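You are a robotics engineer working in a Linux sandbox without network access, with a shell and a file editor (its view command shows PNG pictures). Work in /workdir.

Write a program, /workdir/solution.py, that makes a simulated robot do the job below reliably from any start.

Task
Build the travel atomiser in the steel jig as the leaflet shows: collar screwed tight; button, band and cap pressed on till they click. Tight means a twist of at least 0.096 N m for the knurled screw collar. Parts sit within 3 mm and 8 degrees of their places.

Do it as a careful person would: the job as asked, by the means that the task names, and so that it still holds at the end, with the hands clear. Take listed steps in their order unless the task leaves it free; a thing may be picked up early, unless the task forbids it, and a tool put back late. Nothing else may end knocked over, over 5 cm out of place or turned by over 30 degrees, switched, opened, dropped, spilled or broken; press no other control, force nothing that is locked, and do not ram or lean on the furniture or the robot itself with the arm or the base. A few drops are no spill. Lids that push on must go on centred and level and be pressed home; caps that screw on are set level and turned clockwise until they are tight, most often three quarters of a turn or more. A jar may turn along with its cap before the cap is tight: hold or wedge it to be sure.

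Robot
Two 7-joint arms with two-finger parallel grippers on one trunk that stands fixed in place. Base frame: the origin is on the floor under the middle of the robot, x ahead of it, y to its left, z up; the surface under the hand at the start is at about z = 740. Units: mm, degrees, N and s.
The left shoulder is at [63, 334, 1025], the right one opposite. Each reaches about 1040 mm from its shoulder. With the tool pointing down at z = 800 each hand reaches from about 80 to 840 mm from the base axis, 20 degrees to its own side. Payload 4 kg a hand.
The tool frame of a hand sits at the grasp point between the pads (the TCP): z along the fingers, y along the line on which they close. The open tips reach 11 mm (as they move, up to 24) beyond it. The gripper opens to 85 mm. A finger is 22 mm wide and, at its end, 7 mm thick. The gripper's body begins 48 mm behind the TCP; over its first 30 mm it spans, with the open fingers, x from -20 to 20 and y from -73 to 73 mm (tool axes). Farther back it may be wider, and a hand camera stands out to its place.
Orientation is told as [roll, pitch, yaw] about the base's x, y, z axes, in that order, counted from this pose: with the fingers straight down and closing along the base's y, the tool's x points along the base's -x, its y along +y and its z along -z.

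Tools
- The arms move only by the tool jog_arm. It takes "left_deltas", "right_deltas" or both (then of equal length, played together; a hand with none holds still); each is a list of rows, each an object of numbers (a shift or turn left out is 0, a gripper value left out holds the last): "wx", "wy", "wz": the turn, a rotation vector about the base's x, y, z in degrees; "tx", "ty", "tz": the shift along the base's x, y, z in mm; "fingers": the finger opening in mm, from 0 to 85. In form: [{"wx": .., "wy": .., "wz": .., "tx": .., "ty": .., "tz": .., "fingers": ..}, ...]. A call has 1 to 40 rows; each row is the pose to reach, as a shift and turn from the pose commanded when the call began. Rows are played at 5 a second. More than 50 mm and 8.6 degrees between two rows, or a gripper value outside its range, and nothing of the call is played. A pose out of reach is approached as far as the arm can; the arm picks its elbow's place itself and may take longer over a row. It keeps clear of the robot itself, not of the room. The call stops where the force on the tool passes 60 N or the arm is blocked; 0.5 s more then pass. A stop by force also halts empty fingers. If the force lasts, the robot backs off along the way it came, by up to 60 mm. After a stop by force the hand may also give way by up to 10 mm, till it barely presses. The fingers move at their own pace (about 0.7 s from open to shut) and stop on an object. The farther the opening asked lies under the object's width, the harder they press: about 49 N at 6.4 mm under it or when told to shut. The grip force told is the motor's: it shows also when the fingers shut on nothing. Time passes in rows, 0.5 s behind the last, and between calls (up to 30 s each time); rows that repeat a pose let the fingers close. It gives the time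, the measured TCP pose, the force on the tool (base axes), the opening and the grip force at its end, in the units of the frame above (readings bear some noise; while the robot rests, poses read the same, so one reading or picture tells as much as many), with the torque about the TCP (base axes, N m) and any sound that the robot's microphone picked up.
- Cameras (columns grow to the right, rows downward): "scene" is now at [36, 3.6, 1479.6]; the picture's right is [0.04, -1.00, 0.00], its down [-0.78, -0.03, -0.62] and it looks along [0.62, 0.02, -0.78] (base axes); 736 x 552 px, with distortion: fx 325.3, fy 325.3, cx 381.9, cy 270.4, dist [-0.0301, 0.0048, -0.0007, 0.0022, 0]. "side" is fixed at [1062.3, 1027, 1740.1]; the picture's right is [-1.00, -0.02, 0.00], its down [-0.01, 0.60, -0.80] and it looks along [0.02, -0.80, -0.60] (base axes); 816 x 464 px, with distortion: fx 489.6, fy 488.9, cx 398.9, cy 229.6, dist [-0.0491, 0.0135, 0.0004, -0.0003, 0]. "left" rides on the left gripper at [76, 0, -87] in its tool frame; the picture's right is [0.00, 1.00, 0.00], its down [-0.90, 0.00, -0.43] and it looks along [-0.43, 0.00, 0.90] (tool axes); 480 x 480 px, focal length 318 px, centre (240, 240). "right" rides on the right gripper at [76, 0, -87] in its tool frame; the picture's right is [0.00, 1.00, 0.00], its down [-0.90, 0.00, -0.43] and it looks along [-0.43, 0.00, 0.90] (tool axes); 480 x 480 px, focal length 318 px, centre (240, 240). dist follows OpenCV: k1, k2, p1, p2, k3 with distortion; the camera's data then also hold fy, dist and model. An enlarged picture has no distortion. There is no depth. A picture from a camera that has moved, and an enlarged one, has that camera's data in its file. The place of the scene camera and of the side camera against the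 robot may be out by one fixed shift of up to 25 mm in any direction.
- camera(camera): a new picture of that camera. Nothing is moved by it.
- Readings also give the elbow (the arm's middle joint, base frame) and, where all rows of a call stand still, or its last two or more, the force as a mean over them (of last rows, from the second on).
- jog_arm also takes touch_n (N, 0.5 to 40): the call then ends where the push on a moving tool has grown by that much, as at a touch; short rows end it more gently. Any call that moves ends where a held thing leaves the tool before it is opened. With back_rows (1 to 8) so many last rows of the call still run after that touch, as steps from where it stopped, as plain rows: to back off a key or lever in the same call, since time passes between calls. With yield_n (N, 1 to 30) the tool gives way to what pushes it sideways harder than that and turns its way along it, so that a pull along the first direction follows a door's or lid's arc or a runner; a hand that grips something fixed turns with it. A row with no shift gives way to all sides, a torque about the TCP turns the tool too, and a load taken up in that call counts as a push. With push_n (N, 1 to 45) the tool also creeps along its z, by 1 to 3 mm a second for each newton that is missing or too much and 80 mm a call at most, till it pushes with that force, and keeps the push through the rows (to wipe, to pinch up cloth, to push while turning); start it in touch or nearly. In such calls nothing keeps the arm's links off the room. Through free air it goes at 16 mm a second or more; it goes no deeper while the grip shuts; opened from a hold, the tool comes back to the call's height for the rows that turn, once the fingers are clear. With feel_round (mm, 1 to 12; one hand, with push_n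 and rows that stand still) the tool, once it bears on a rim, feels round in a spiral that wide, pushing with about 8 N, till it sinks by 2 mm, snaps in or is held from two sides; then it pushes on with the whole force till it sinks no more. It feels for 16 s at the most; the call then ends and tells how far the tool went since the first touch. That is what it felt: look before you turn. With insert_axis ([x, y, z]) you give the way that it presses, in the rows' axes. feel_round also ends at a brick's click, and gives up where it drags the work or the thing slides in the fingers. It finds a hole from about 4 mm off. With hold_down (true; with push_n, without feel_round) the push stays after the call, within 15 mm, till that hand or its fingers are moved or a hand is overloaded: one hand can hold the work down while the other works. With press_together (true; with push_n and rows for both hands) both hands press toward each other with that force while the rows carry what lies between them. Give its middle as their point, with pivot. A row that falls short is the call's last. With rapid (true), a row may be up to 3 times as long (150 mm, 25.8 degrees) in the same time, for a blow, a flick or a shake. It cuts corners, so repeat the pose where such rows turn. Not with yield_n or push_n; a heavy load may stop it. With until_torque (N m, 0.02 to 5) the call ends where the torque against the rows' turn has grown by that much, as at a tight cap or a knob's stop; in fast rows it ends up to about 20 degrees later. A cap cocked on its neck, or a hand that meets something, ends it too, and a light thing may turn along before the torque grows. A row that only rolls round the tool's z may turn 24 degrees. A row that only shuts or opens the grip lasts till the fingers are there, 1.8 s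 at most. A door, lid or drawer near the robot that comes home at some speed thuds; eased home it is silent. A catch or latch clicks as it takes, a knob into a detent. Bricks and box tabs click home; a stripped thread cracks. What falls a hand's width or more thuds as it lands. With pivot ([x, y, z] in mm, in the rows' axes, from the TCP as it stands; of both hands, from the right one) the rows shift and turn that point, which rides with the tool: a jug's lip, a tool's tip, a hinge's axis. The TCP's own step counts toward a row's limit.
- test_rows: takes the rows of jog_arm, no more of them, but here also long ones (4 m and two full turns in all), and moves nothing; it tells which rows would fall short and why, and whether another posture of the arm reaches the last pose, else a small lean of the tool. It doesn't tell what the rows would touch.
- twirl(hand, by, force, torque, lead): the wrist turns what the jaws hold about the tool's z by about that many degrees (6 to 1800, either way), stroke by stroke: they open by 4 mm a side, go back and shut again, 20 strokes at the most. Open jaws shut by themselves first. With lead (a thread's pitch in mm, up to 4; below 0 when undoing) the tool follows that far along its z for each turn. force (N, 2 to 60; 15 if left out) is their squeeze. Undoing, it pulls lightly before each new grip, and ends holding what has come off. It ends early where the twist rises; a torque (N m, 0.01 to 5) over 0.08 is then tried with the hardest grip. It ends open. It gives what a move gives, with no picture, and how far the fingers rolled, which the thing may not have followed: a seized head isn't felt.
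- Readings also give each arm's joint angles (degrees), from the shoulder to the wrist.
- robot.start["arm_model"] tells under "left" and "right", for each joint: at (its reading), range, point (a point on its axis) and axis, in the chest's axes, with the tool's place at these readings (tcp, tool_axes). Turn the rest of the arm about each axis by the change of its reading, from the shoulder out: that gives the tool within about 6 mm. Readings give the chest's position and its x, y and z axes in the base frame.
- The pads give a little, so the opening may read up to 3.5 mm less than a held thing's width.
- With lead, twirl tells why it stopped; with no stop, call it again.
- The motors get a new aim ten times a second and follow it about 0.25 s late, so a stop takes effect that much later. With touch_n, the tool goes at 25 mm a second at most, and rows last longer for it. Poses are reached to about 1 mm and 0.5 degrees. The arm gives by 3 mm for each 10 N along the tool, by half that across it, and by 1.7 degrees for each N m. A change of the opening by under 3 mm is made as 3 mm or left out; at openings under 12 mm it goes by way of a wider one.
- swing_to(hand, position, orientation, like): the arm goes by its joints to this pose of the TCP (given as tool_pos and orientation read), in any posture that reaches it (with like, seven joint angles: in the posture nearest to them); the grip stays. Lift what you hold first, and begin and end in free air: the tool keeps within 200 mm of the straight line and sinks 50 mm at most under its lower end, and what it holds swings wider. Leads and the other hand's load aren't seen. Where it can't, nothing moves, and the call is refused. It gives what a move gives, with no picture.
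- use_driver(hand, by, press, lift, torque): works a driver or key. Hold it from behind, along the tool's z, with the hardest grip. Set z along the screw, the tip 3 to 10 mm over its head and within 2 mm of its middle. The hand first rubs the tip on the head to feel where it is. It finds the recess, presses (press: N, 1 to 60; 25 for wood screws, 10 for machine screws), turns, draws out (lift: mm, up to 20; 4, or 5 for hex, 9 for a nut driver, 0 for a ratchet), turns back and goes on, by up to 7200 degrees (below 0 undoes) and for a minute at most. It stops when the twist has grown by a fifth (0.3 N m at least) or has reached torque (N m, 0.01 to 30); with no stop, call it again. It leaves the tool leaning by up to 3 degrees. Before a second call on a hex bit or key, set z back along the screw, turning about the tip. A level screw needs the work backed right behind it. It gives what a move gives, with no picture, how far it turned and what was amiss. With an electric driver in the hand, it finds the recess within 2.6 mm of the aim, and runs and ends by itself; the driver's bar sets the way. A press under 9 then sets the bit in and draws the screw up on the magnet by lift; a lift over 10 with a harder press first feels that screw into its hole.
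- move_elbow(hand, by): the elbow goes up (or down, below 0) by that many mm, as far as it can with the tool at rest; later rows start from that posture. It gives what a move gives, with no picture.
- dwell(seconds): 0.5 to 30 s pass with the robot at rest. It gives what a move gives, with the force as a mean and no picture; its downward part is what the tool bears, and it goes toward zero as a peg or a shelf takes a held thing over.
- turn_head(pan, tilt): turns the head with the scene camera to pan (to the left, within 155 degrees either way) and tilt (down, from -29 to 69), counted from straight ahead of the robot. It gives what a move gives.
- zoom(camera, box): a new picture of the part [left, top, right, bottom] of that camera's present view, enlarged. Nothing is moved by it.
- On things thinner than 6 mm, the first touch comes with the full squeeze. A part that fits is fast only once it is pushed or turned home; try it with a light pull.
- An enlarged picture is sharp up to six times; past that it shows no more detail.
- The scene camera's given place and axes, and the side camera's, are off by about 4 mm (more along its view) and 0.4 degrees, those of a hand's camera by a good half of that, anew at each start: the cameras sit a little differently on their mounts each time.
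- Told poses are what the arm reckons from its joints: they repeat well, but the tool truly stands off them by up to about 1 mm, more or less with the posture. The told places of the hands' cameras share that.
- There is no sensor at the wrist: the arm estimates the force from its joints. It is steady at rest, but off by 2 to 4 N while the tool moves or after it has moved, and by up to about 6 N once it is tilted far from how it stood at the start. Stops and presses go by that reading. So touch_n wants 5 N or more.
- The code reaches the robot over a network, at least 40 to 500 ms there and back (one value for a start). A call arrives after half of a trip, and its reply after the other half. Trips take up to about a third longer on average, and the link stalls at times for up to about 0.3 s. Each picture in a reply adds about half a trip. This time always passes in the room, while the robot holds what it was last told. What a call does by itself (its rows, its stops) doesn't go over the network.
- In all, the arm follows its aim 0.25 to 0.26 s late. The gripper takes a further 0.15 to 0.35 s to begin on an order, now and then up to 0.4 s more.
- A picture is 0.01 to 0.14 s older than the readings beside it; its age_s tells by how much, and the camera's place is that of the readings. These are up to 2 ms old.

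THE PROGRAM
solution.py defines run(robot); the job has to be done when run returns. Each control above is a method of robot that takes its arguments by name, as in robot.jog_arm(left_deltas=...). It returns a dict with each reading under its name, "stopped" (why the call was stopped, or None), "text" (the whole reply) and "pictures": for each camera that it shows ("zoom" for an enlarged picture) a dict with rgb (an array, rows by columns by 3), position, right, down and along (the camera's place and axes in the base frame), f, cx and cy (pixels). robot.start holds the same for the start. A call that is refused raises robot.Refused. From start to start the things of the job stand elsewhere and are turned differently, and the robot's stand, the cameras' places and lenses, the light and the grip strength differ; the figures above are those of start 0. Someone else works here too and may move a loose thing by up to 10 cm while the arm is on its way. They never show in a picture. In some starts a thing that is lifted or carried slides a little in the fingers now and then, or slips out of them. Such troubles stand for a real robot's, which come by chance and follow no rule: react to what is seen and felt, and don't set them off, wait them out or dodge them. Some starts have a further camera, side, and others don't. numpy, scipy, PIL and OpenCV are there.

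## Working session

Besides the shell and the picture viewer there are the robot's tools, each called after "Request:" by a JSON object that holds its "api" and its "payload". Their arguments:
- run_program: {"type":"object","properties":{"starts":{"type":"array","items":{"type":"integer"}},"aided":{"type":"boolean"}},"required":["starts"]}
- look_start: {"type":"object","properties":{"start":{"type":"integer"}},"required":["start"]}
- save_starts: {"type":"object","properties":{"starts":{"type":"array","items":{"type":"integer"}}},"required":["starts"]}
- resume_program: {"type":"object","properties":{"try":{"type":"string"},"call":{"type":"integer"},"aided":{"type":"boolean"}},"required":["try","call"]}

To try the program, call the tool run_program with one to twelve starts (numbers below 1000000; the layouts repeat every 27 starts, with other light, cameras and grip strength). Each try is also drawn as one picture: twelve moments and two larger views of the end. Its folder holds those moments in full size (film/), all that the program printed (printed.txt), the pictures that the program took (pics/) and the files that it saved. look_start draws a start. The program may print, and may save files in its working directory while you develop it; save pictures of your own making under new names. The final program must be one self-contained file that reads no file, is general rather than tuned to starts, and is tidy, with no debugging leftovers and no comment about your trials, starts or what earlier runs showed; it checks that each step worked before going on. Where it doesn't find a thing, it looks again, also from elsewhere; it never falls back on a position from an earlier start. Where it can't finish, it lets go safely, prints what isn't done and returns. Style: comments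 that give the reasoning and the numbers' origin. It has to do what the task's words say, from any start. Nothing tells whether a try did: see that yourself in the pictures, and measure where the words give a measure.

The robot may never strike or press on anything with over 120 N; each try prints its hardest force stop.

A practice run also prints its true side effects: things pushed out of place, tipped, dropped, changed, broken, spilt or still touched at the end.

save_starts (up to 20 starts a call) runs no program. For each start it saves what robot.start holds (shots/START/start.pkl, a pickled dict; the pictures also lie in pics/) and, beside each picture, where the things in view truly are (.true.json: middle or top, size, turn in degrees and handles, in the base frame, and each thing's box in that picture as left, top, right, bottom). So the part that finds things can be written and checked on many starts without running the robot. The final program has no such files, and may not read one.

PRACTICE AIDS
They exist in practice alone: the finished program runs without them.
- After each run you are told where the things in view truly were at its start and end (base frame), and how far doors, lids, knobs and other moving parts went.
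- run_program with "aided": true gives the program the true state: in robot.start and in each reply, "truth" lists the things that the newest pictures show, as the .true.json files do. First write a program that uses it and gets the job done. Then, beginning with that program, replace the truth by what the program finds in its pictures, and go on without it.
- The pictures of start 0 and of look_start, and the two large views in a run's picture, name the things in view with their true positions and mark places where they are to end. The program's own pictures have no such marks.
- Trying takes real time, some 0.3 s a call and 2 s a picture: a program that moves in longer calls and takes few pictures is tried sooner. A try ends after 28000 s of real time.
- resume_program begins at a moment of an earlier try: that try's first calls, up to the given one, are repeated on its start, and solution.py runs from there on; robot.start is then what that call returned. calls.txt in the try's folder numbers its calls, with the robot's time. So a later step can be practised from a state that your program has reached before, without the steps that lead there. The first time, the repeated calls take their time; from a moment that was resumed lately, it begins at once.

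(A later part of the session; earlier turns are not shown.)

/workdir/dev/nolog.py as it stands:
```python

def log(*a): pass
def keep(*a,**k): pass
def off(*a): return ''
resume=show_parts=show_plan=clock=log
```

```bash
cd /workdir && cat dev/lg.sh; dev/lg.sh 045 63 "== neck seal" 60 220; echo ------; dev/lg.sh 045 69 "== neck seal" 110 220
```

```text
#!/bin/bash
# lg.sh run start [from-regex] [lines]
f=$(ls -d /workdir/runs/$1_start$2)/log.txt
grep -v "camera off" $f | sed -E "s/.hardest press of base[^N]*N.(, )?//" | sed -E "s/\"(left|right) joints allow[^\"]*\"(, )?//; s/np.float64\(([^)]*)\)/\1/g; s/\(.{4,5} hand\): the force on the tool changed.*/touch/" | grep -v "jog_arm \[\]" | grep -v "swing_to \[\]" | sed -n "/${3:-.}/,\$p" | head -${4:-400} | cut -c1-${5:-150} | tr -s ' '
== neck seal 0 call 115 t 210 real 587 cpu 115
 examine 1.00 of [100. 77.] moved [ 0.5 -0.1 0.4] tilt 0.7 ERR [ 0.2 0.6 -0.4] tilt 0
 plan jig neck seal 2.2 left w 16 pitch 12 [ 8.3 0. 29.4]
 hover 1.00 106 [0.1 0.3 0. ]
 grip short 0.4 w 10.6 [-1. 0.5 2.8]
 jig 0.83 1117 [ 0. -0.5 0. ] 0.0
 case 0.92 379 [ 0.4 -0.1 -0. ] -0.1
 vial 0.66 261 [ 1.3 -0.1 -0. ] -0.5
 held 0.96 87 [-0.3 0.2 2.5] [-0.1 2.5 0.8] w 10.6 ERR [ 0. 0.6 -1.7] tilt 1
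 in short 3.1 (0, 0, 0) [ 0.1 -0.3 5.5] w 10.3 TRUE [737.0, 90.0] [842.0, 853.0] tilt 1 yaw 73.0
 in short 2.7 (1.2, 0, 0) [ 0.9 -1.9 5.1] w 10.3 TRUE [736.0, 90.0] [842.0, 852.0] tilt 0 yaw 73.0
 in short 2.7 (-1.2, 0, 0) [ 0.9 -0.3 5.2] w 10.3 TRUE [737.0, 89.0] [842.0, 852.0] tilt 1 yaw 73.0
 in short 2.5 (0, 1.2, 2.5) [1.4 0.4 4.5] w 10.3 TRUE [736.0, 89.0] [842.0, 852.0] tilt 1 yaw 74.0
 in short 2.6 (0, -1.2, -2.5) [-0.7 -0.1 5.9] w 10.3 TRUE [737.0, 90.0] [842.0, 852.0] tilt 1 yaw 74.0
 in short 2.5 (1.6, 1.6, 0) [ 0.5 -0.8 4.8] w 10.3 TRUE [734.0, 90.0] [842.0, 853.0] tilt 2 yaw 74.0
== neck seal 0 call 153 t 276 real 703 cpu 121
 examine 0.98 of [98.] moved [0.4 0.4 4. ] tilt 1.4 ERR [ 0.5 0.7 -0.1] tilt 2
 plan jig neck seal 0.5 left w 16 pitch 8 [ 3.3 0. 29.4]
 hover 1.00 108 [ 0.1 0. -0. ]
 grip short -0.2 w 11.8 [-0.8 0.4 1.8]
 jig 0.72 1065 [-0.3 0.4 -0.1] -0.0
 case 0.88 363 [-0.4 0.2 -0. ] 0.0
 vial 0.63 259 [ 0.9 -0.2 -0. ] -0.4
 held 0.94 92 [-0.1 0. 0. ] [0. 1.1 0. ] w 11.8 ERR [0.6 0. 0.6] tilt 2
 in short 1.2 (0, 0, 0) [-0.2 -0.1 4.4] w 11.8 TRUE [735.0, 90.0] [839.0, 849.0] tilt 0 yaw 74.0
== neck seal 0 call 179 t 310 real 753 cpu 125
 examine 0.98 of [98.] moved [ 0.1 -0.5 0.5] tilt 0.5 ERR [-0.2 0.2 -0.6] tilt 0 IN [ 0. -0.5 0.5] 1.8
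== pump 0 call 188 t 322 real 764 cpu 125
 examine 0.92 of [92. 70.] moved [-0.3 -0.1 -0. ] tilt 0.1 ERR [-0.1 0.4 -0.1] tilt 0
 plan jig pump 0.7 left w 12 pitch 12 [ 4.9 0. 86.7]
 hover 0.95 131 [0.1 0.1 0. ]
 grip short -0.2 w 11.8 [ 0.3 -0.3 1.9]
 jig 0.83 1037 [ 0. 0.1 -0.1] 0.1
 case 0.90 396 [-0.5 0.2 -0. ] 0.2
 vial 0.80 189 [ 0.1 0. -0. ] -0.6
 neck seal 0.99 95 [-0.2 -0.5 -0. ] 0.0
 held 0.93 150 [-0.1 -0.1 -0.6] [-0.2 0.3 1.8] w 11.8 ERR [ 0. -0.2 -1.5] tilt 0
 > 212 jog_arm ["stopped in row 7 touch
 in short 51.9 (0, 0, 0) [ 0.2 -0.4 0.9] w 11.8 TRUE [735.0, 90.0] [843.0, 922.0] tilt 0 yaw -16.0
 press [ 0.4 0.5 -0.5] z 51.9 [-0. 0.2] [0. 0. 0.]
 press [0.3 0.6 1.9] z 51.6 [-0.4 0.4] [-0.3 0.4 -2.7]
 press [0.1 0.4 4.8] z 51.5 [-0.3 0.2] [-0.5 0.6 -5.6]
 press [0.1 0.2 7.8] z 51.2 [-0.2 0.2] [-0.6 0.8 -8.3]
 press [-0.2 0.6 9.7] z 50.0 [-0.9 0.2] [ -1.4 1. -10.1]
 press [0.3 0.2 9.5] z 46.7 [-0.3 0.1] [-1.7 1.2 -9.8]
 press [0.4 0.1 9.3] z 43.5 [ 0.2 -0. ] [-1.5 1.2 -9.6]
 press [-0.1 0.1 9.4] z 40.5 [-0.3 -0.2] [-1.8 1. -9.6]
 press [-0.1 0.1 9.5] z 37.2 [0.1 0.1] [-1.7 1.1 -9.3]
 press [-0.4 0.2 9.2] z 34.3 [ 0.3 -0. ] [-1.4 1.2 -9.4]
 press [-1.2 0.1 9.4] z 30.9 [-0.4 0. ] [-1.8 1.2 -9. ]
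 press [-0.4 -0.1 9.2] z 28.0 [0.1 0.1] [-1.8 1.3 -9.1]
 press [-0.5 0.5 9. ] z 25.0 [-0. -0.] [-1.9 1.3 -9.1]
 press [-0.1 0.5 8.8] z 22.0 [ 0.1 -0.1] [-1.9 1.2 -9.1]
 press [0.4 0.5 9.3] z 19.2 [ 0.3 -0.1] [-1.6 1.1 -9.3]
 press [0.3 0.7 9. ] z 16.2 [ 0.2 -0.2] [-1.4 1. -9.3]
 press [-0.9 0.7 9.7] z 13.3 [-0.6 -0.1] [-1.9 0.9 -9.4]
 press [-0.7 0.5 9.4] z 10.9 [-0.3 -0. ] [ -2.3 1. -10. ]
 press [-0.2 1. 9.1] z 7.7 [-0.2 -0.1] [-2.6 0.9 -9.8]
 press [0. 1.3 8.9] z 4.6 [ 0.3 -0. ] [-2.3 1. -9.7]
 press [-0.3 1.2 9.1] z 1.3 [-0.1 0.1] [-2.4 1.2 -9.4]
------
== neck seal 0 call 112 t 230 real 608 cpu 107
 examine 0.99 of [99. 75.] moved [-0.5 -0.6 -0.3] tilt 1.7 ERR [-0. -0.2 -0.8] tilt 0
 plan jig neck seal 2.2 left w 16 pitch 12 [ 8.3 0. 29.4]
 hover 0.98 104 [ 0.2 0. -0. ]
 grip short -0.6 w 12.0 [ 0.3 -0.7 3. ]
 jig 0.71 1111 [-0.1 0.3 0. ] -0.2
 case 0.89 396 [-0.3 0.1 -0. ] 0.2
 vial 0.78 291 [-0.5 0.2 -0. ] -0.7
 held 0.98 94 [ 0.3 -0. 0.2] [-0. 0.1 -0. ] w 11.5 ERR [ 0.7 -0.4 0.9] tilt 1
 in short 3.3 (0, 0, 0) [0.7 0. 5.4] w 11.5 TRUE [735.0, 91.0] [841.0, 852.0] tilt 6 yaw 63.0
 in short 3.2 (1.2, 0, 0) [ 1.1 -1.6 4.2] w 11.5 TRUE [735.0, 92.0] [841.0, 853.0] tilt 7 yaw 64.0
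 in short 2.6 (-1.2, 0, 0) [ 0.5 -1.2 3.9] w 11.5 TRUE [735.0, 90.0] [840.0, 852.0] tilt 9 yaw 65.0
 in short 2.6 (0, 1.2, 2.5) [ 2.3 -0.5 4.5] w 11.5 TRUE [734.0, 91.0] [840.0, 852.0] tilt 8 yaw 65.0
 in short 2.5 (0, -1.2, -2.5) [ 1. -1. 4.] w 11.5 TRUE [735.0, 91.0] [840.0, 852.0] tilt 8 yaw 65.0
 in short 2.7 (1.6, 1.6, 0) [ 1.7 -0.4 3.8] w 11.5 TRUE [733.0, 91.0] [840.0, 852.0] tilt 7 yaw 66.0
== neck seal 0 call 150 t 302 real 729 cpu 114
 examine 0.99 of [99.] moved [-0.3 0.1 2.2] tilt 8.1 ERR [ 0.6 0.3 -0.3] tilt 8
 plan jig neck seal 0.7 left w 16 pitch 16 [ 5.9 0. 29.1]
 hover 0.95 106 [-0. -0.2 -0. ]
 grip short -1.3 w 11.5 [2. 0.2 1.1]
 jig 0.82 1031 [ 0. -0.7 -0.3] 0.3
 case 0.95 326 [ 0.1 0. -0. ] -0.3
 vial 0.68 267 [-0. 0.1 -0. ] -1.4
 held 0.97 93 [-0.1 -0. 0. ] [-0.5 -1.4 0.2] w 11.5 ERR [-0.5 -0.7 -1.3] tilt 1
 in short 1.6 (0, 0, 0) [1.5 1.8 4.7] w 8.4 TRUE [735.0, 89.0] [839.0, 849.0] tilt 1 yaw 30.0
 > 176 jog_arm ['stopped in row 1 (left hand): the held thing left the tool; the commanded pose is now the measured one']
!! At the neck seal: the neck seal slipped out of the fingers.
== neck seal 1 call 176 t 340 real 782 cpu 117
 > 179 jog_arm ['heard: thud']
 examine 0.00 of [ 0. 34. 30. 33.] moved [0. 0. 0.] tilt 0.0 ERR [125.9 -19.4 85.2] tilt 57 IN [-0. 0.1 -0. ] -0.3
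!! At the neck seal: the neck seal is not where it was expected.
== neck seal 2 call 184 t 353 real 801 cpu 118
survey: board 0.7808785740651603 [0.7 1.1 0. ]
parts cap [608. 45. 769.] t90 ERR [ 0.6 -0.1 -0.1] tilt 90 | band [ 696. -147. 752.] t18 ERR [0.8 0.6 1.1] tilt 17 | pump [660. 260. 796.] t1 ERR [-0.1 -0.4 0.9] tilt 0 | button [635. 343. 746.] t87 ERR [ 0.6 0.1 -1.
 examine 0.97 of [50. 54. 54. 61.] moved [-0.1 0.7 -2.9] tilt 57.2 ERR [-0.2 -0.3 -0.5] tilt 57
 plan jig neck seal 1.5 left w 16 pitch 30 [-11.8 0. 27. ]
 hover 0.92 96 [ 0.1 0.5 -0. ]
 grip short -0.6 w 11.5 [0.6 1.1 1.2]
 jig 0.77 980 [ 0.1 -0.5 -0.1] 0.0
 case 0.78 358 [ 0.1 -0. -0. ] -0.3
 vial 0.77 252 [-0.6 0.3 -0. ] -0.5
 held 0.92 80 [ 0.7 -0. 0.4] [-0.1 -1.6 0. ] w 11.5 ERR [-0. 0.1 -0.8] tilt 2
 in short 2.3 (0, 0, 0) [0.6 1.2 5.2] w 11.5 TRUE [736.0, 90.0] [841.0, 851.0] tilt 1 yaw -164.0
 in short 2.2 (1.2, 0, 0) [0.8 0.1 5.1] w 10.1 TRUE [737.0, 90.0] [840.0, 850.0] tilt 1 yaw -164.0
 in short 4.5 (-1.2, 0, 0) [ 0.4 -0.1 6.4] w 9.7 TRUE [736.0, 89.0] [842.0, 852.0] tilt 1 yaw -164.0
!! At the neck seal: the neck seal is no longer between the fingers.
== neck seal 3 call 243 t 465 real 947 cpu 138
 > 246 jog_arm ['heard: thud']
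 examine 0.00 of [ 0. 34. 31. 31.] moved [0. 0. 0.] tilt 0.0 ERR [164.2 -77.8 98.1] tilt 0 IN [-0.6 0.3 -0. ] -0.0
!! At the neck seal: the neck seal is not where it was expected.
== neck seal 4 call 253 t 484 real 975 cpu 140
survey: board 0.8402057976226847 [-0.3 0.1 0. ]
parts button [635. 343. 744.] t91 ERR [ 1. 0.4 -3.5] tilt 90 | collar [655. 354. 749.] t3 ERR [ 0.3 -0.6 -0.4] tilt 0 | cap [608. 45. 769.] t90 ERR [ 0.7 -0.1 -0.2] tilt 90 | pump [660. 260. 795.] t0 ERR [0.4 0.1 0.1]
 examine 0.95 of [95. 71.] moved [-0.9 0.5 0.4] tilt 0.7 ERR [-0.3 -0.3 -0.5] tilt 0
 plan jig neck seal 0.7 left w 16 pitch 12 [-4.5 0. 29.5]
 hover 0.94 113 [ 0.3 0. -0. ]
 grip short -0.2 w 12.0 [ 0.4 -1.3 0.8]
 jig 0.74 1085 [-0.3 -0.3 -0.1] 0.1
 case 0.89 375 [-0.1 -0. -0. ] 1.8
 vial 0.78 254 [-0.6 -0.4 0. ] 1.4
 held 0.98 89 [-1.7 -0.1 2. ] [-0.2 -1.5 -0.5] w 11.5 ERR [ 1.1 0.2 -2.1] tilt 0
 in short -0.9 (0, 0, 0) [ 1.5 -0.3 2.2] w 11.5 TRUE [734.0, 89.0] [839.0, 850.0] tilt 2 yaw 30.0
== neck seal 4 call 309 t 585 real 1115 cpu 155
 examine 0.97 of [97.] moved [-0.9 -0.7 0.6] tilt 0.8 ERR [ 0.2 0.1 -0.4] tilt 0 IN [-0.9 -0.7 0.6] -6.9
== pump 0 call 318 t 601 real 1131 cpu 156
 examine 0.95 of [95. 73.] moved [-0.4 -0.1 -0.6] tilt 0.3 ERR [ 0.1 -0. -0.5] tilt 0
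 plan jig pump 0.7 left w 12 pitch 12 [ 4.9 0. 86.7]
 hover 0.95 130 [-0.7 -0. 0. ]
 grip short -0.4 w 12.0 [-0.5 -1. 1.2]
 jig 0.76 1035 [-0.2 -0.2 -0. ] 0.0
 case 0.89 360 [-0. -0.1 -0. ] 1.9
 vial 0.88 171 [-0.5 -0.2 0. ] 1.9
 neck seal 0.98 94 [-0.8 -0.6 -0. ] -0.0
 held 0.90 148 [ 1.3 0.1 -2.4] [-0.4 -0.3 0.4] w 12.0 ERR [ 0.9 -0.6 0.5] tilt 0
 > 343 jog_arm ["stopped in row 6 touch
 in short 54.1 (0, 0, 0) [ 1.1 -0.6 1.9] w 12.0 TRUE [734.0, 90.0] [843.0, 922.0] tilt 1 yaw -171.0
 press [-0.7 -0.5 0.4] z 54.1 [0.5 0.5] [0. 0. 0.]
 press [-1.3 -0.3 2.7] z 54.0 [0.6 0.5] [ 0.5 0.4 -2.9]
 press [-1.9 -0.4 4.9] z 53.9 [0. 0.2] [ 0.4 0.6 -5.8]
 press [-2.9 -0.3 8.2] z 53.8 [-0.5 0.5] [-0.3 1. -8.7]
 press [-2.2 -0.1 8.3] z 51.0 [ 0.1 -0.3] [-0.5 0.7 -8.9]
 press [-2.3 0.6 8.9] z 48.7 [-0.4 0.2] [-1.1 0.8 -9.6]
 press [-1.4 -0.2 8.4] z 45.7 [0.3 0.2] [-1. 1.1 -9.6]
 press [-1.2 0.6 8.5] z 42.3 [ 0.1 -0. ] [-1.1 1. -9.2]
 press [-1.1 -0.5 7.9] z 39.2 [0.1 0.1] [-1.1 1.2 -9.1]
 press [0.2 0.4 8.7] z 36.6 [-0. -0.1] [-1.3 1. -9.5]
 press [-0.4 1. 8.7] z 33.8 [0.3 0.3] [-1. 1.3 -9.7]
 press [-0.1 -0.1 8.3] z 31.0 [ 0.4 -0.5] [-0.7 0.9 -9.9]
 press [-1.3 -0.8 8.6] z 27.7 [-0.4 0.1] [-1.1 1. -9.6]
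 press [-1. -0.6 9.6] z 25.3 [-0.5 0.1] [ -1.7 1. -10.2]
 press [-0.5 -1.2 9. ] z 21.8 [ 0.3 -0. ] [-1.4 0.9 -9.7]
 press [-0.5 -0.3 9.9] z 18.4 [0.6 0.2] [-1. 0.9 -9.3]
 press [-1.9 0.5 9. ] z 15.0 [-0.4 0.2] [-1.4 1.1 -8.9]
 press [-0.8 0.7 8.3] z 12.1 [-0. -0.] [-1.6 1.1 -9. ]
 press [-0.8 1.1 10.3] z 9.1 [ 0.1 -0.1] [-1.6 1. -9. ]
 press [-1. 0. 9.] z 6.8 [ 0.2 -0.1] [-1.5 1. -9.7]
 press [-0.4 -0.2 9.4] z 3.5 [ 0.2 -0. ] [-1.4 1. -9.4]
 press [-0.3 0.4 10.3] z 2.2 [0.1 0.2] [ -1.4 1.1 -11.1]
 press [-0.5 -0.1 12.9] z 2.1 [-0.3 0.1] [ -1.7 1.2 -14. ]
 press [-0.1 0.3 16.1] z 2.0 [-0.5 0.4] [ -2.1 1.6 -16.9]
 press [-1. 0.3 18.8] z 1.8 [-0.7 0.4] [ -2.7 2. -19.7]
 press [-1.4 0.2 21.9] z 1.4 [-1.2 0.4] [ -3.8 2.4 -22.3]
== pump 0 call 372 t 681 real 1276 cpu 159
 examine 0.89 of [89.] moved [-0.8 0.6 0.4] tilt 0.2 ERR [ 0.2 0.2 -0.3] tilt 0 IN [-0.7 0.8 0.4] -3.6
== collar 0 call 382 t 695 real 1290 cpu 159
 examine 0.79 of [79. 54.] moved [-0.3 0.7 -0.1] tilt 0.5 ERR [ 0. 0.1 -0.5] tilt 0
 plan jig collar 0.7 left w 23 pitch 12 [ 2.9 0. 28.9]
 hover 0.86 174 [-0.1 -0.1 -0. ]
 grip short -0.5 w 22.9 [ 1.9 -0.9 1.5]
 jig 0.78 1059 [0. 0.1 0.1] 0.0
```

```bash
cd /workdir && for r in 043 044 045; do for d in runs/${r}_start*; do s=${d##*start}; echo "--- $r $s"; dev/lg.sh $r $s "== neck seal" 200 170 | sed '/== pump/,$d' | grep -E "plan (jig|aside)|grip short|held|in short|!!|examine" | sed -E 's/examine [0-9.]+ of \[[^]]*\]/ex/' | cut -c1-130; done; done 2>/dev/null | grep -v "^ ex" | head -230
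```

```text
--- 043 13
--- 044 13
 plan jig neck seal 1.0 right w 16 pitch 8 [ 3.3 0. 29.9]
 grip short -0.6 w 10.8 [1.1 0.7 0.9]
 > 140 jog_arm ['stopped in row 17 (right hand): the held thing left the tool; the commanded pose is now the measured one']
!! At the neck seal: the neck seal slipped out of the fingers.
 plan jig neck seal 3.5 left w 16 pitch 40 [20.6 0. 20.6]
 grip short -0.3 w 11.5 [0.4 0.5 2. ]
 held 0.96 90 [-1. 0.2 1.9] [-1.1 0.4 0.1] w 12.0 ERR [ 0.1 -0.5 -1.1] tilt 2
 in short 2.4 (0, 0, 0) [-0.2 -0.3 5.4] w 11.5 TRUE [686.0, -10.0] [842.0, 853.0] tilt 4 yaw 156.0
 plan jig neck seal 0.6 left w 16 pitch 8 [ 3.3 0. 29.4]
 grip short -0.4 w 10.8 [-0.7 -0.2 1.6]
 held 0.90 89 [-0.3 -0. 0.2] [-0. 0.5 -0. ] w 10.8 ERR [ 0.6 -0.2 -0.7] tilt 0
 in short 0.3 (0, 0, 0) [-1.8 0.2 3.6] w 10.8 TRUE [685.0, -11.0] [839.0, 849.0] tilt 0 yaw 126.0
--- 044 19
 plan jig neck seal 1.2 right w 16 pitch 8 [ 3.3 0. 29.9]
 grip short -0.5 w 12.2 [-0.3 0.6 2.2]
 held 0.96 90 [ 0.1 -0.1 -0.3] [ 0. -0. 0.] w 11.5 ERR [ 1.3 -0.3 1. ] tilt 2
 in short 1.2 (0, 0, 0) [ 0. -0.7 3.6] w 11.5 TRUE [735.0, -60.0] [839.0, 849.0] tilt 0 yaw 60.0
--- 044 21
 plan jig neck seal 1.3 right w 16 pitch 8 [ 6.8 0. 29.4]
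 grip short 0.1 w 11.7 [-1.4 0.5 -0.2]
 held 0.97 94 [-0.2 0. 0.9] [0. 2.9 0. ] w 11.7 ERR [-0. -0.4 -0.7] tilt 4
 in short 0.9 (0, 0, 0) [-0.2 1. 0.6] w 12.1 TRUE [684.0, 40.0] [839.0, 849.0] tilt 0 yaw 87.0
--- 044 22
 plan jig neck seal 1.1 right w 16 pitch 4 [ 1.6 0. 30.1]
 grip short 1.0 w 12.1 [ 0.8 -0.3 2.7]
 held 0.94 97 [ 0.9 -0.1 1. ] [ 0.5 -0.5 2. ] w 12.1 ERR [-0. 1.1 -0.2] tilt 0
 in short 0.8 (0, 0, 0) [-0.1 -0.5 4.9] w 12.1 TRUE [686.0, -10.0] [839.0, 849.0] tilt 0 yaw 167.0
--- 044 23
 plan jig neck seal 0.8 right w 16 pitch 0 [ 0. 0. 30.1]
 grip short -0.8 w 10.8 [-0.2 0.7 -0.3]
 held 0.93 89 [-0.3 -0.1 0.4] [-0.6 -0.3 0.2] w 10.8 ERR [ 0.7 -0.9 -0.8] tilt 1
 in short -0.4 (0, 0, 0) [ 0.3 -0.2 2. ] w 10.8 TRUE [686.0, -110.0] [839.0, 849.0] tilt 0 yaw -126.0
--- 044 24
 plan jig neck seal 0.8 left w 16 pitch 0 [ 0. 0. 30.1]
 grip short -0.3 w 11.6 [-0.3 -2.1 1.4]
 held 0.95 95 [-0.6 -0.1 2.5] [ 0. -0.8 -0.9] w 11.6 ERR [-1.4 0.1 -2. ] tilt 1
 in short 2.0 (0, 0, 0) [-0.5 -0.9 3.5] w 11.2 TRUE [616.0, 9.0] [842.0, 853.0] tilt 2 yaw -40.0
 plan jig neck seal 0.5 left w 16 pitch 0 [ 0. 0. 29.6]
 grip short -0.0 w 11.6 [-0.1 -1.1 0.1]
 held 0.95 94 [-0.5 -0. 2.4] [-0.4 4.2 0.5] w 11.6 ERR [-1.9 -0.3 -2. ] tilt 8
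 in short 1.8 (0, 0, 0) [-0.8 -2.1 3.1] w 11.6 TRUE [617.0, 9.0] [842.0, 853.0] tilt 4 yaw -43.0
 plan jig neck seal 0.5 right w 16 pitch 0 [ 0. 0. 29.6]
 grip short -0.6 w 9.9 [ 1.4 -3.2 1.2]
!! At the neck seal: the fingers closed to 10 mm, which is not the neck seal's width.
 plan jig neck seal 0.5 left w 16 pitch 0 [ 0. 0. 29.6]
 grip short -0.3 w 11.6 [-0.8 -1.1 -0.1]
 held 0.90 93 [-0.1 -0.2 0.9] [ 0.9 1.2 -0.2] w 11.6 ERR [-0.5 0.1 -1.1] tilt 3
 in short 3.3 (0, 0, 0) [0.8 1.3 4.7] w 11.6 TRUE [616.0, 10.0] [842.0, 853.0] tilt 1 yaw 24.0
 plan jig neck seal 0.5 left w 16 pitch 0 [ 0. 0. 29.6]
 grip short 0.2 w 11.2 [0.3 0.1 0.1]
 held 0.96 93 [ 0.3 -0. 0.8] [-0. -1. -0.] w 11.2 ERR [-0.3 0.8 0.2] tilt 1
 in short 0.3 (0, 0, 0) [-0.3 -0.7 2.6] w 11.2 TRUE [614.0, 10.0] [839.0, 849.0] tilt 0 yaw 179.0
--- 044 25
 plan jig neck seal 1.0 right w 16 pitch 8 [ 3.3 0. 29.9]
 grip short -0.5 w 12.5 [ 2.9 -0.1 2.3]
 held 0.98 97 [ 0.1 -0. 1. ] [-0.1 -0.6 0. ] w 12.5 ERR [ 0.3 -0.6 -0.8] tilt 2
 in short -0.8 (0, 0, 0) [1.2 2.4 2.3] w 12.5 TRUE [685.0, -10.0] [839.0, 849.0] tilt 1 yaw 86.0
--- 044 26
 plan jig neck seal 0.9 right w 16 pitch 4 [ 1.6 0. 30.1]
 grip short 0.2 w 11.9 [-0.9 -0.5 1.1]
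 held 0.99 93 [0.3 0. 0.7] [ 0. -0.8 0. ] w 11.9 ERR [-0.1 0.7 0. ] tilt 1
 in short 2.6 (0, 0, 0) [-1.3 -0.1 4.6] w 11.9 TRUE [686.0, -59.0] [842.0, 852.0] tilt 2 yaw 158.0
 plan jig neck seal 0.5 right w 16 pitch 4 [ 1.6 0. 29.6]
 grip short 0.4 w 12.5 [-1.6 0.1 -0.7]
 held 0.94 96 [-0.2 -0. 0.5] [0. 0.5 0. ] w 12.5 ERR [-0.6 0.3 0.1] tilt 1
 in short 3.2 (0, 0, 0) [ 0.1 -1.5 3.9] w 12.5 TRUE [685.0, -61.0] [842.0, 852.0] tilt 1 yaw 142.0
 plan jig neck seal 0.5 right w 16 pitch 8 [ 3.3 0. 29.4]
 grip short -0.3 w 12.5 [ 0.5 0.1 -0.2]
 held 0.95 94 [-0.3 0. 0.5] [0. 0.2 0. ] w 12.5 ERR [ 0. 0.3 -0. ] tilt 0
 in short 0.1 (0, 0, 0) [-0.4 -1. 1.8] w 12.5 TRUE [685.0, -59.0] [839.0, 849.0] tilt 0 yaw 23.0
--- 044 27
 plan jig neck seal 1.4 left w 16 pitch 8 [ 6.8 0. 29.9]
 grip short -0.4 w 12.5 [ 0.3 -0.8 2.2]
 held 0.97 97 [-0. -0.1 1. ] [-0. -0.2 -0. ] w 12.5 ERR [ 0.1 -0.6 -0.6] tilt 1
 in short 2.9 (0, 0, 0) [-0.1 -0.2 5.3] w 10.2 TRUE [686.0, 89.0] [842.0, 853.0] tilt 2 yaw 5.0
 plan jig neck seal 0.5 left w 16 pitch 0 [ 0. 0. 29.6]
 grip short -0.4 w 12.2 [-0.9 -0.8 1.5]
 held 0.89 92 [-0.2 -0.1 0.2] [-0.1 -0.3 -0. ] w 12.2 ERR [-0.3 -0.5 -0.7] tilt 1
 in short 2.9 (0, 0, 0) [-2.4 -0.2 8. ] w 12.2 TRUE [685.0, 90.0] [842.0, 852.0] tilt 1 yaw -103.0
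--- 044 5
 plan jig neck seal 1.1 right w 16 pitch 4 [ 1.6 0. 30.1]
 grip short -0.3 w 11.5 [0.2 1.2 1.3]
 > 136 jog_arm ['stopped in row 4 (right hand): the held thing left the tool; the commanded pose is now the measured one']
!! At the neck seal: the neck seal slipped out of the fingers.
 plan jig neck seal 1.1 right w 16 pitch 4 [ 1.6 0. 30.1]
 grip short -0.3 w 11.5 [-0.8 1.6 1.5]
 held 0.96 91 [ 1.4 -0.1 0.3] [0.8 0.5 0. ] w 11.5 ERR [-0.2 0.9 0.5] tilt 1
 in short 4.0 (0, 0, 0) [-0.1 -0.9 -3.1] w 11.5 TRUE [685.0, -10.0] [841.0, 852.0] tilt 3 yaw 165.0
 held 0.97 90 [-0.3 0.1 -0.1] [-0.1 -1.6 -0.5] w 11.5 ERR [1. 0.2 0.1] tilt 3
 in short 3.2 (1.2, 0, 0) [0.1 0.9 3.4] w 11.5 TRUE [684.0, -11.0] [840.0, 850.0] tilt 2 yaw 165.0
--- 045 22
 plan jig neck seal 1.0 right w 16 pitch 8 [ 3.3 0. 29.9]
 grip short -0.3 w 12.1 [-0.2 -0.2 3.4]
 held 0.88 97 [0.5 0. 0.3] [-0. -0. 0.] w 12.1 ERR [-0.3 1. -0.1] tilt 0
 in short 1.2 (0, 0, 0) [ 0.2 -0.4 4.9] w 12.1 TRUE [685.0, -10.0] [839.0, 849.0] tilt 0 yaw 149.0
--- 045 60
 plan jig neck seal 1.1 right w 16 pitch 8 [ 3.3 0. 30.4]
 grip short -0.1 w 11.9 [ 0. -1.8 1.5]
 held 0.92 94 [0.5 0.1 0.2] [0. 0.5 0. ] w 11.9 ERR [0.9 0.1 0.7] tilt 1
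 in short 0.9 (0, 0, 0) [1.9 0.4 3.4] w 11.9 TRUE [736.0, -109.0] [839.0, 849.0] tilt 0 yaw 73.0
--- 045 62
 plan jig neck seal 0.8 left w 16 pitch 0 [ 0. 0. 30.1]
 grip short 0.1 w 11.6 [ 1.7 -1.1 3. ]
 held 0.95 92 [-0. -0.1 0.1] [-0. -0.1 -0. ] w 11.6 ERR [ 0.4 1.3 -1.1] tilt 0
 in short 0.7 (0, 0, 0) [ 0.5 -0.8 4.7] w 11.6 TRUE [615.0, 10.0] [839.0, 849.0] tilt 0 yaw -148.0
--- 045 63
 plan jig neck seal 2.2 left w 16 pitch 12 [ 8.3 0. 29.4]
 grip short 0.4 w 10.6 [-1. 0.5 2.8]
 held 0.96 87 [-0.3 0.2 2.5] [-0.1 2.5 0.8] w 10.6 ERR [ 0. 0.6 -1.7] tilt 1
 in short 3.1 (0, 0, 0) [ 0.1 -0.3 5.5] w 10.3 TRUE [737.0, 90.0] [842.0, 853.0] tilt 1 yaw 73.0
 in short 2.7 (1.2, 0, 0) [ 0.9 -1.9 5.1] w 10.3 TRUE [736.0, 90.0] [842.0, 852.0] tilt 0 yaw 73.0
 in short 2.7 (-1.2, 0, 0) [ 0.9 -0.3 5.2] w 10.3 TRUE [737.0, 89.0] [842.0, 852.0] tilt 1 yaw 73.0
 in short 2.5 (0, 1.2, 2.5) [1.4 0.4 4.5] w 10.3 TRUE [736.0, 89.0] [842.0, 852.0] tilt 1 yaw 74.0
 in short 2.6 (0, -1.2, -2.5) [-0.7 -0.1 5.9] w 10.3 TRUE [737.0, 90.0] [842.0, 852.0] tilt 1 yaw 74.0
 in short 2.5 (1.6, 1.6, 0) [ 0.5 -0.8 4.8] w 10.3 TRUE [734.0, 90.0] [842.0, 853.0] tilt 2 yaw 74.0
 plan jig neck seal 0.5 left w 16 pitch 8 [ 3.3 0. 29.4]
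 grip short -0.2 w 11.8 [-0.8 0.4 1.8]
 held 0.94 92 [-0.1 0. 0. ] [0. 1.1 0. ] w 11.8 ERR [0.6 0. 0.6] tilt 2
 in short 1.2 (0, 0, 0) [-0.2 -0.1 4.4] w 11.8 TRUE [735.0, 90.0] [839.0, 849.0] tilt 0 yaw 74.0
--- 045 65
 plan jig neck seal 2.2 left w 16 pitch 12 [ 8.3 0. 29.4]
 grip short -0.2 w 11.6 [-1. -0.8 2.3]
 held 0.99 86 [-0.1 -0.1 1.9] [0.3 0.3 0.7] w 11.6 ERR [ 0.3 0.3 -1.4] tilt 1
 in short -0.4 (0, 0, 0) [-0.3 -0.7 1.7] w 11.6 TRUE [735.0, 89.0] [839.0, 849.0] tilt 0 yaw 58.0
--- 045 66
 plan jig neck seal 1.2 right w 16 pitch 8 [ 3.3 0. 29.9]
 grip short -0.5 w 10.6 [-1.6 -1.3 3.2]
 held 0.95 94 [ 0.6 -0.1 0.2] [ 0. -0.1 0. ] w 10.6 ERR [-0.4 -0.9 -1. ] tilt 2
 in short 1.3 (0, 0, 0) [ 0.2 -1.2 2.3] w 10.6 TRUE [735.0, -60.0] [839.0, 849.0] tilt 1 yaw 119.0
--- 045 68
 plan jig neck seal 1.4 right w 16 pitch 8 [ 6.8 0. 29.4]
 grip short 0.6 w 11.5 [ 0.3 -0.4 3.9]
 held 0.94 95 [0.6 0.1 0.2] [ 0. 0.2 -0. ] w 11.5 ERR [-0.1 0.3 0.1] tilt 2
 in short 1.5 (0, 0, 0) [-1.2 0.3 3.9] w 11.5 TRUE [735.0, -60.0] [839.0, 849.0] tilt 0 yaw 105.0
--- 045 69
 plan jig neck seal 2.2 left w 16 pitch 12 [ 8.3 0. 29.4]
 grip short -0.6 w 12.0 [ 0.3 -0.7 3. ]
 held 0.98 94 [ 0.3 -0. 0.2] [-0. 0.1 -0. ] w 11.5 ERR [ 0.7 -0.4 0.9] tilt 1
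 in short 3.3 (0, 0, 0) [0.7 0. 5.4] w 11.5 TRUE [735.0, 91.0] [841.0, 852.0] tilt 6 yaw 63.0
 in short 3.2 (1.2, 0, 0) [ 1.1 -1.6 4.2] w 11.5 TRUE [735.0, 92.0] [841.0, 853.0] tilt 7 yaw 64.0
 in short 2.6 (-1.2, 0, 0) [ 0.5 -1.2 3.9] w 11.5 TRUE [735.0, 90.0] [840.0, 852.0] tilt 9 yaw 65.0
 in short 2.6 (0, 1.2, 2.5) [ 2.3 -0.5 4.5] w 11.5 TRUE [734.0, 91.0] [840.0, 852.0] tilt 8 yaw 65.0
 in short 2.5 (0, -1.2, -2.5) [ 1. -1. 4.] w 11.5 TRUE [735.0, 91.0] [840.0, 852.0] tilt 8 yaw 65.0
 in short 2.7 (1.6, 1.6, 0) [ 1.7 -0.4 3.8] w 11.5 TRUE [733.0, 91.0] [840.0, 852.0] tilt 7 yaw 66.0
 plan jig neck seal 0.7 left w 16 pitch 16 [ 5.9 0. 29.1]
 grip short -1.3 w 11.5 [2. 0.2 1.1]
 held 0.97 93 [-0.1 -0. 0. ] [-0.5 -1.4 0.2] w 11.5 ERR [-0.5 -0.7 -1.3] tilt 1
 in short 1.6 (0, 0, 0) [1.5 1.8 4.7] w 8.4 TRUE [735.0, 89.0] [839.0, 849.0] tilt 1 yaw 30.0
 > 176 jog_arm ['stopped in row 1 (left hand): the held thing left the tool; the commanded pose is now the measured one']
!! At the neck seal: the neck seal slipped out of the fingers.
!! At the neck seal: the neck seal is not where it was expected.
 plan jig neck seal 1.5 left w 16 pitch 30 [-11.8 0. 27. ]
 grip short -0.6 w 11.5 [0.6 1.1 1.2]
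 held 0.92 80 [ 0.7 -0. 0.4] [-0.1 -1.6 0. ] w 11.5 ERR [-0. 0.1 -0.8] tilt 2
 in short 2.3 (0, 0, 0) [0.6 1.2 5.2] w 11.5 TRUE [736.0, 90.0] [841.0, 851.0] tilt 1 yaw -164.0
 in short 2.2 (1.2, 0, 0) [0.8 0.1 5.1] w 10.1 TRUE [737.0, 90.0] [840.0, 850.0] tilt 1 yaw -164.0
 in short 4.5 (-1.2, 0, 0) [ 0.4 -0.1 6.4] w 9.7 TRUE [736.0, 89.0] [842.0, 852.0] tilt 1 yaw -164.0
!! At the neck seal: the neck seal is no longer between the fingers.
!! At the neck seal: the neck seal is not where it was expected.
 plan jig neck seal 0.7 left w 16 pitch 12 [-4.5 0. 29.5]
 grip short -0.2 w 12.0 [ 0.4 -1.3 0.8]
 held 0.98 89 [-1.7 -0.1 2. ] [-0.2 -1.5 -0.5] w 11.5 ERR [ 1.1 0.2 -2.1] tilt 0
 in short -0.9 (0, 0, 0) [ 1.5 -0.3 2.2] w 11.5 TRUE [734.0, 89.0] [839.0, 850.0] tilt 2 yaw 30.0
--- 045 71
 plan jig neck seal 1.1 right w 16 pitch 8 [ 3.3 0. 30.4]
 > 130 jog_arm ['stopped in row 3 (right hand): the held thing left the tool; the commanded pose is now the measured one']
 grip short -0.4 w 12.3 [-0.1 0.8 1.7]
 held 0.94 91 [1.1 0. 0.4] [ 0.1 -0.9 0. ] w 11.6 ERR [ 0.4 -0.7 -0.6] tilt 1
 in short 0.7 (0, 0, 0) [ 0.8 -0.1 5.3] w 11.6 TRUE [735.0, -110.0] [839.0, 849.0] tilt 0 yaw 137.0
--- 045 72
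 plan jig neck seal 0.8 left w 16 pitch 0 [ 0. 0. 30.1]
 grip short -0.1 w 12.4 [1.9 3.4 3.8]
 held 0.94 97 [-0. -0. 0.5] [-0.5 -1. 1.1] w 12.4 ERR [-0.1 0.1 -0.2] tilt 0
 in short -0.2 (0, 0, 0) [1.8 2.5 4.8] w 12.1 TRUE [615.0, 10.0] [839.0, 849.0] tilt 0 yaw -90.0
```

```bash
cd /workdir && ls runs/045_start63 | head -30; ls runs/045_start63/* | grep -i "seal" ; cat dev/mont.py; cat dev/build.py; ls dev tmp | head -100
```

```text
calls.txt
film
film.png
k001_survey.jpg
k002_survey.jpg
k003_survey.jpg
k004_survey.jpg
k005_survey.jpg
k006_survey.jpg
k007_survey.jpg
k008_survey.jpg
k009_examine_case.jpg
k010_examine_case.jpg
k011_hover_case.jpg
k012_stack.jpg
k013_held_case.jpg
k014_examine_case.jpg
k015_examine_case.jpg
k016_examine_vial.jpg
k017_examine_vial.jpg
k018_hover_vial.jpg
k019_stack.jpg
k020_held_vial.jpg
k021_examine_vial.jpg
k022_examine_vial.jpg
k023_examine_neck_seal.jpg
k024_examine_neck_seal.jpg
k025_hover_neck_seal.jpg
k026_stack.jpg
k027_held_neck_seal.jpg
runs/045_start63/k023_examine_neck_seal.jpg
runs/045_start63/k024_examine_neck_seal.jpg
runs/045_start63/k025_hover_neck_seal.jpg
runs/045_start63/k027_held_neck_seal.jpg
runs/045_start63/k028_examine_neck_seal.jpg
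runs/045_start63/k029_examine_neck_seal.jpg
runs/045_start63/k030_hover_neck_seal.jpg
runs/045_start63/k032_held_neck_seal.jpg
runs/045_start63/k033_examine_neck_seal.jpg
runs/045_start63/k034_examine_neck_seal.jpg
import sys,cv2,numpy as np,glob
def mont(files,out,cols=3,size=None,label=True):
    ims=[]
    for f in files:
        im=cv2.imread(f) if isinstance(f,str) else f.copy()
        if size: im=cv2.resize(im,(size,size*im.shape[0]//im.shape[1]),interpolation=cv2.INTER_AREA)
        if label and isinstance(f,str): cv2.putText(im,f.split('/')[-1][:-4],(3,14),0,0.5,(255,0,255),1)
        ims.append(im)
    H=max(i.shape[0] for i in ims);W=max(i.shape[1] for i in ims)
    ims=[cv2.copyMakeBorder(i,0,H-i.shape[0],0,W-i.shape[1],0) for i in ims]
    while len(ims)%cols: ims.append(ims[0]*0)
    cv2.imwrite(out,np.vstack([np.hstack(ims[i:i+cols]) for i in range(0,len(ims),cols)]))
if __name__=='__main__':
    mont(sys.argv[4:],sys.argv[1],int(sys.argv[2]),int(sys.argv[3]) or None)
import sys,glob,re
src=''.join(open(f).read() for f in sorted(glob.glob('/workdir/src/*.py')))
final='--final' in sys.argv
open('/workdir/dev/sol.py','w').write(src+open('/workdir/dev/nolog.py').read())
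if final: src=''.join(re.sub(r'# (.*)  #F$',r'\1',l) for l in src.splitlines(True) if not l.rstrip().endswith('#D'))
else:
    src+=open('/workdir/dev/log.py').read()
    for f in sys.argv[1:]: src+='\n\n'+(open(f).read() if f.endswith('.py') else 'RESUME = (RESUME or []) + [%r]\n'%('/workdir/'+f))
open('/workdir/solution.py','w').write(src)
dev:
build.py
data.py
ed.py
explib.py
fitjig.py
fitpads.py
fitparts.py
g0.py
handrect.py
lg.sh
log.py
mont.py
mount8.pkl
nolog.py
pr.sh
rect.py
shares.py
sm.sh
sol.py
sol_old.py
surveys.py
x1.py
x2.py
xlib.py

tmp:
a.png
a.py
b.png
b.py
c.png
c.py
c1.py
c_k003_survey.jpg
c_k004_survey.jpg
c_k031_examine_neck_seal.jpg
c_k035_held_neck_seal.jpg
c_k036_check_neck_seal.jpg
c_k037_check_neck_seal.jpg
c_k048_survey.jpg
c_k049_survey.jpg
cal.pkl
d.py
d1.txt
e.py
e1.py
e2.py
e3.py
e4.py
e5.py
exp1.py
fp.py
ik.py
ik2.py
left.png
lim.py
loose0.pkl
loose1.pkl
loose11.pkl
loose12.pkl
loose15.pkl
loose18.pkl
loose2.pkl
loose24.pkl
loose3.pkl
loose7.pkl
loose8.pkl
m.jpg
m.png
m0.png
m15.png
mem.py
o.png
o1
o1.txt
o2
o2.txt
p1.py
p2.py
right.png
s1.txt
s2.txt
sA0.txt
sA1.txt
sB0.txt
sB1.txt
stress.py
t1.py
t10.py
t11.py
t12.py
t13.py
t14.py
t15.py
t2.py
t3.py
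t4.py
t5.py
t6.py
```

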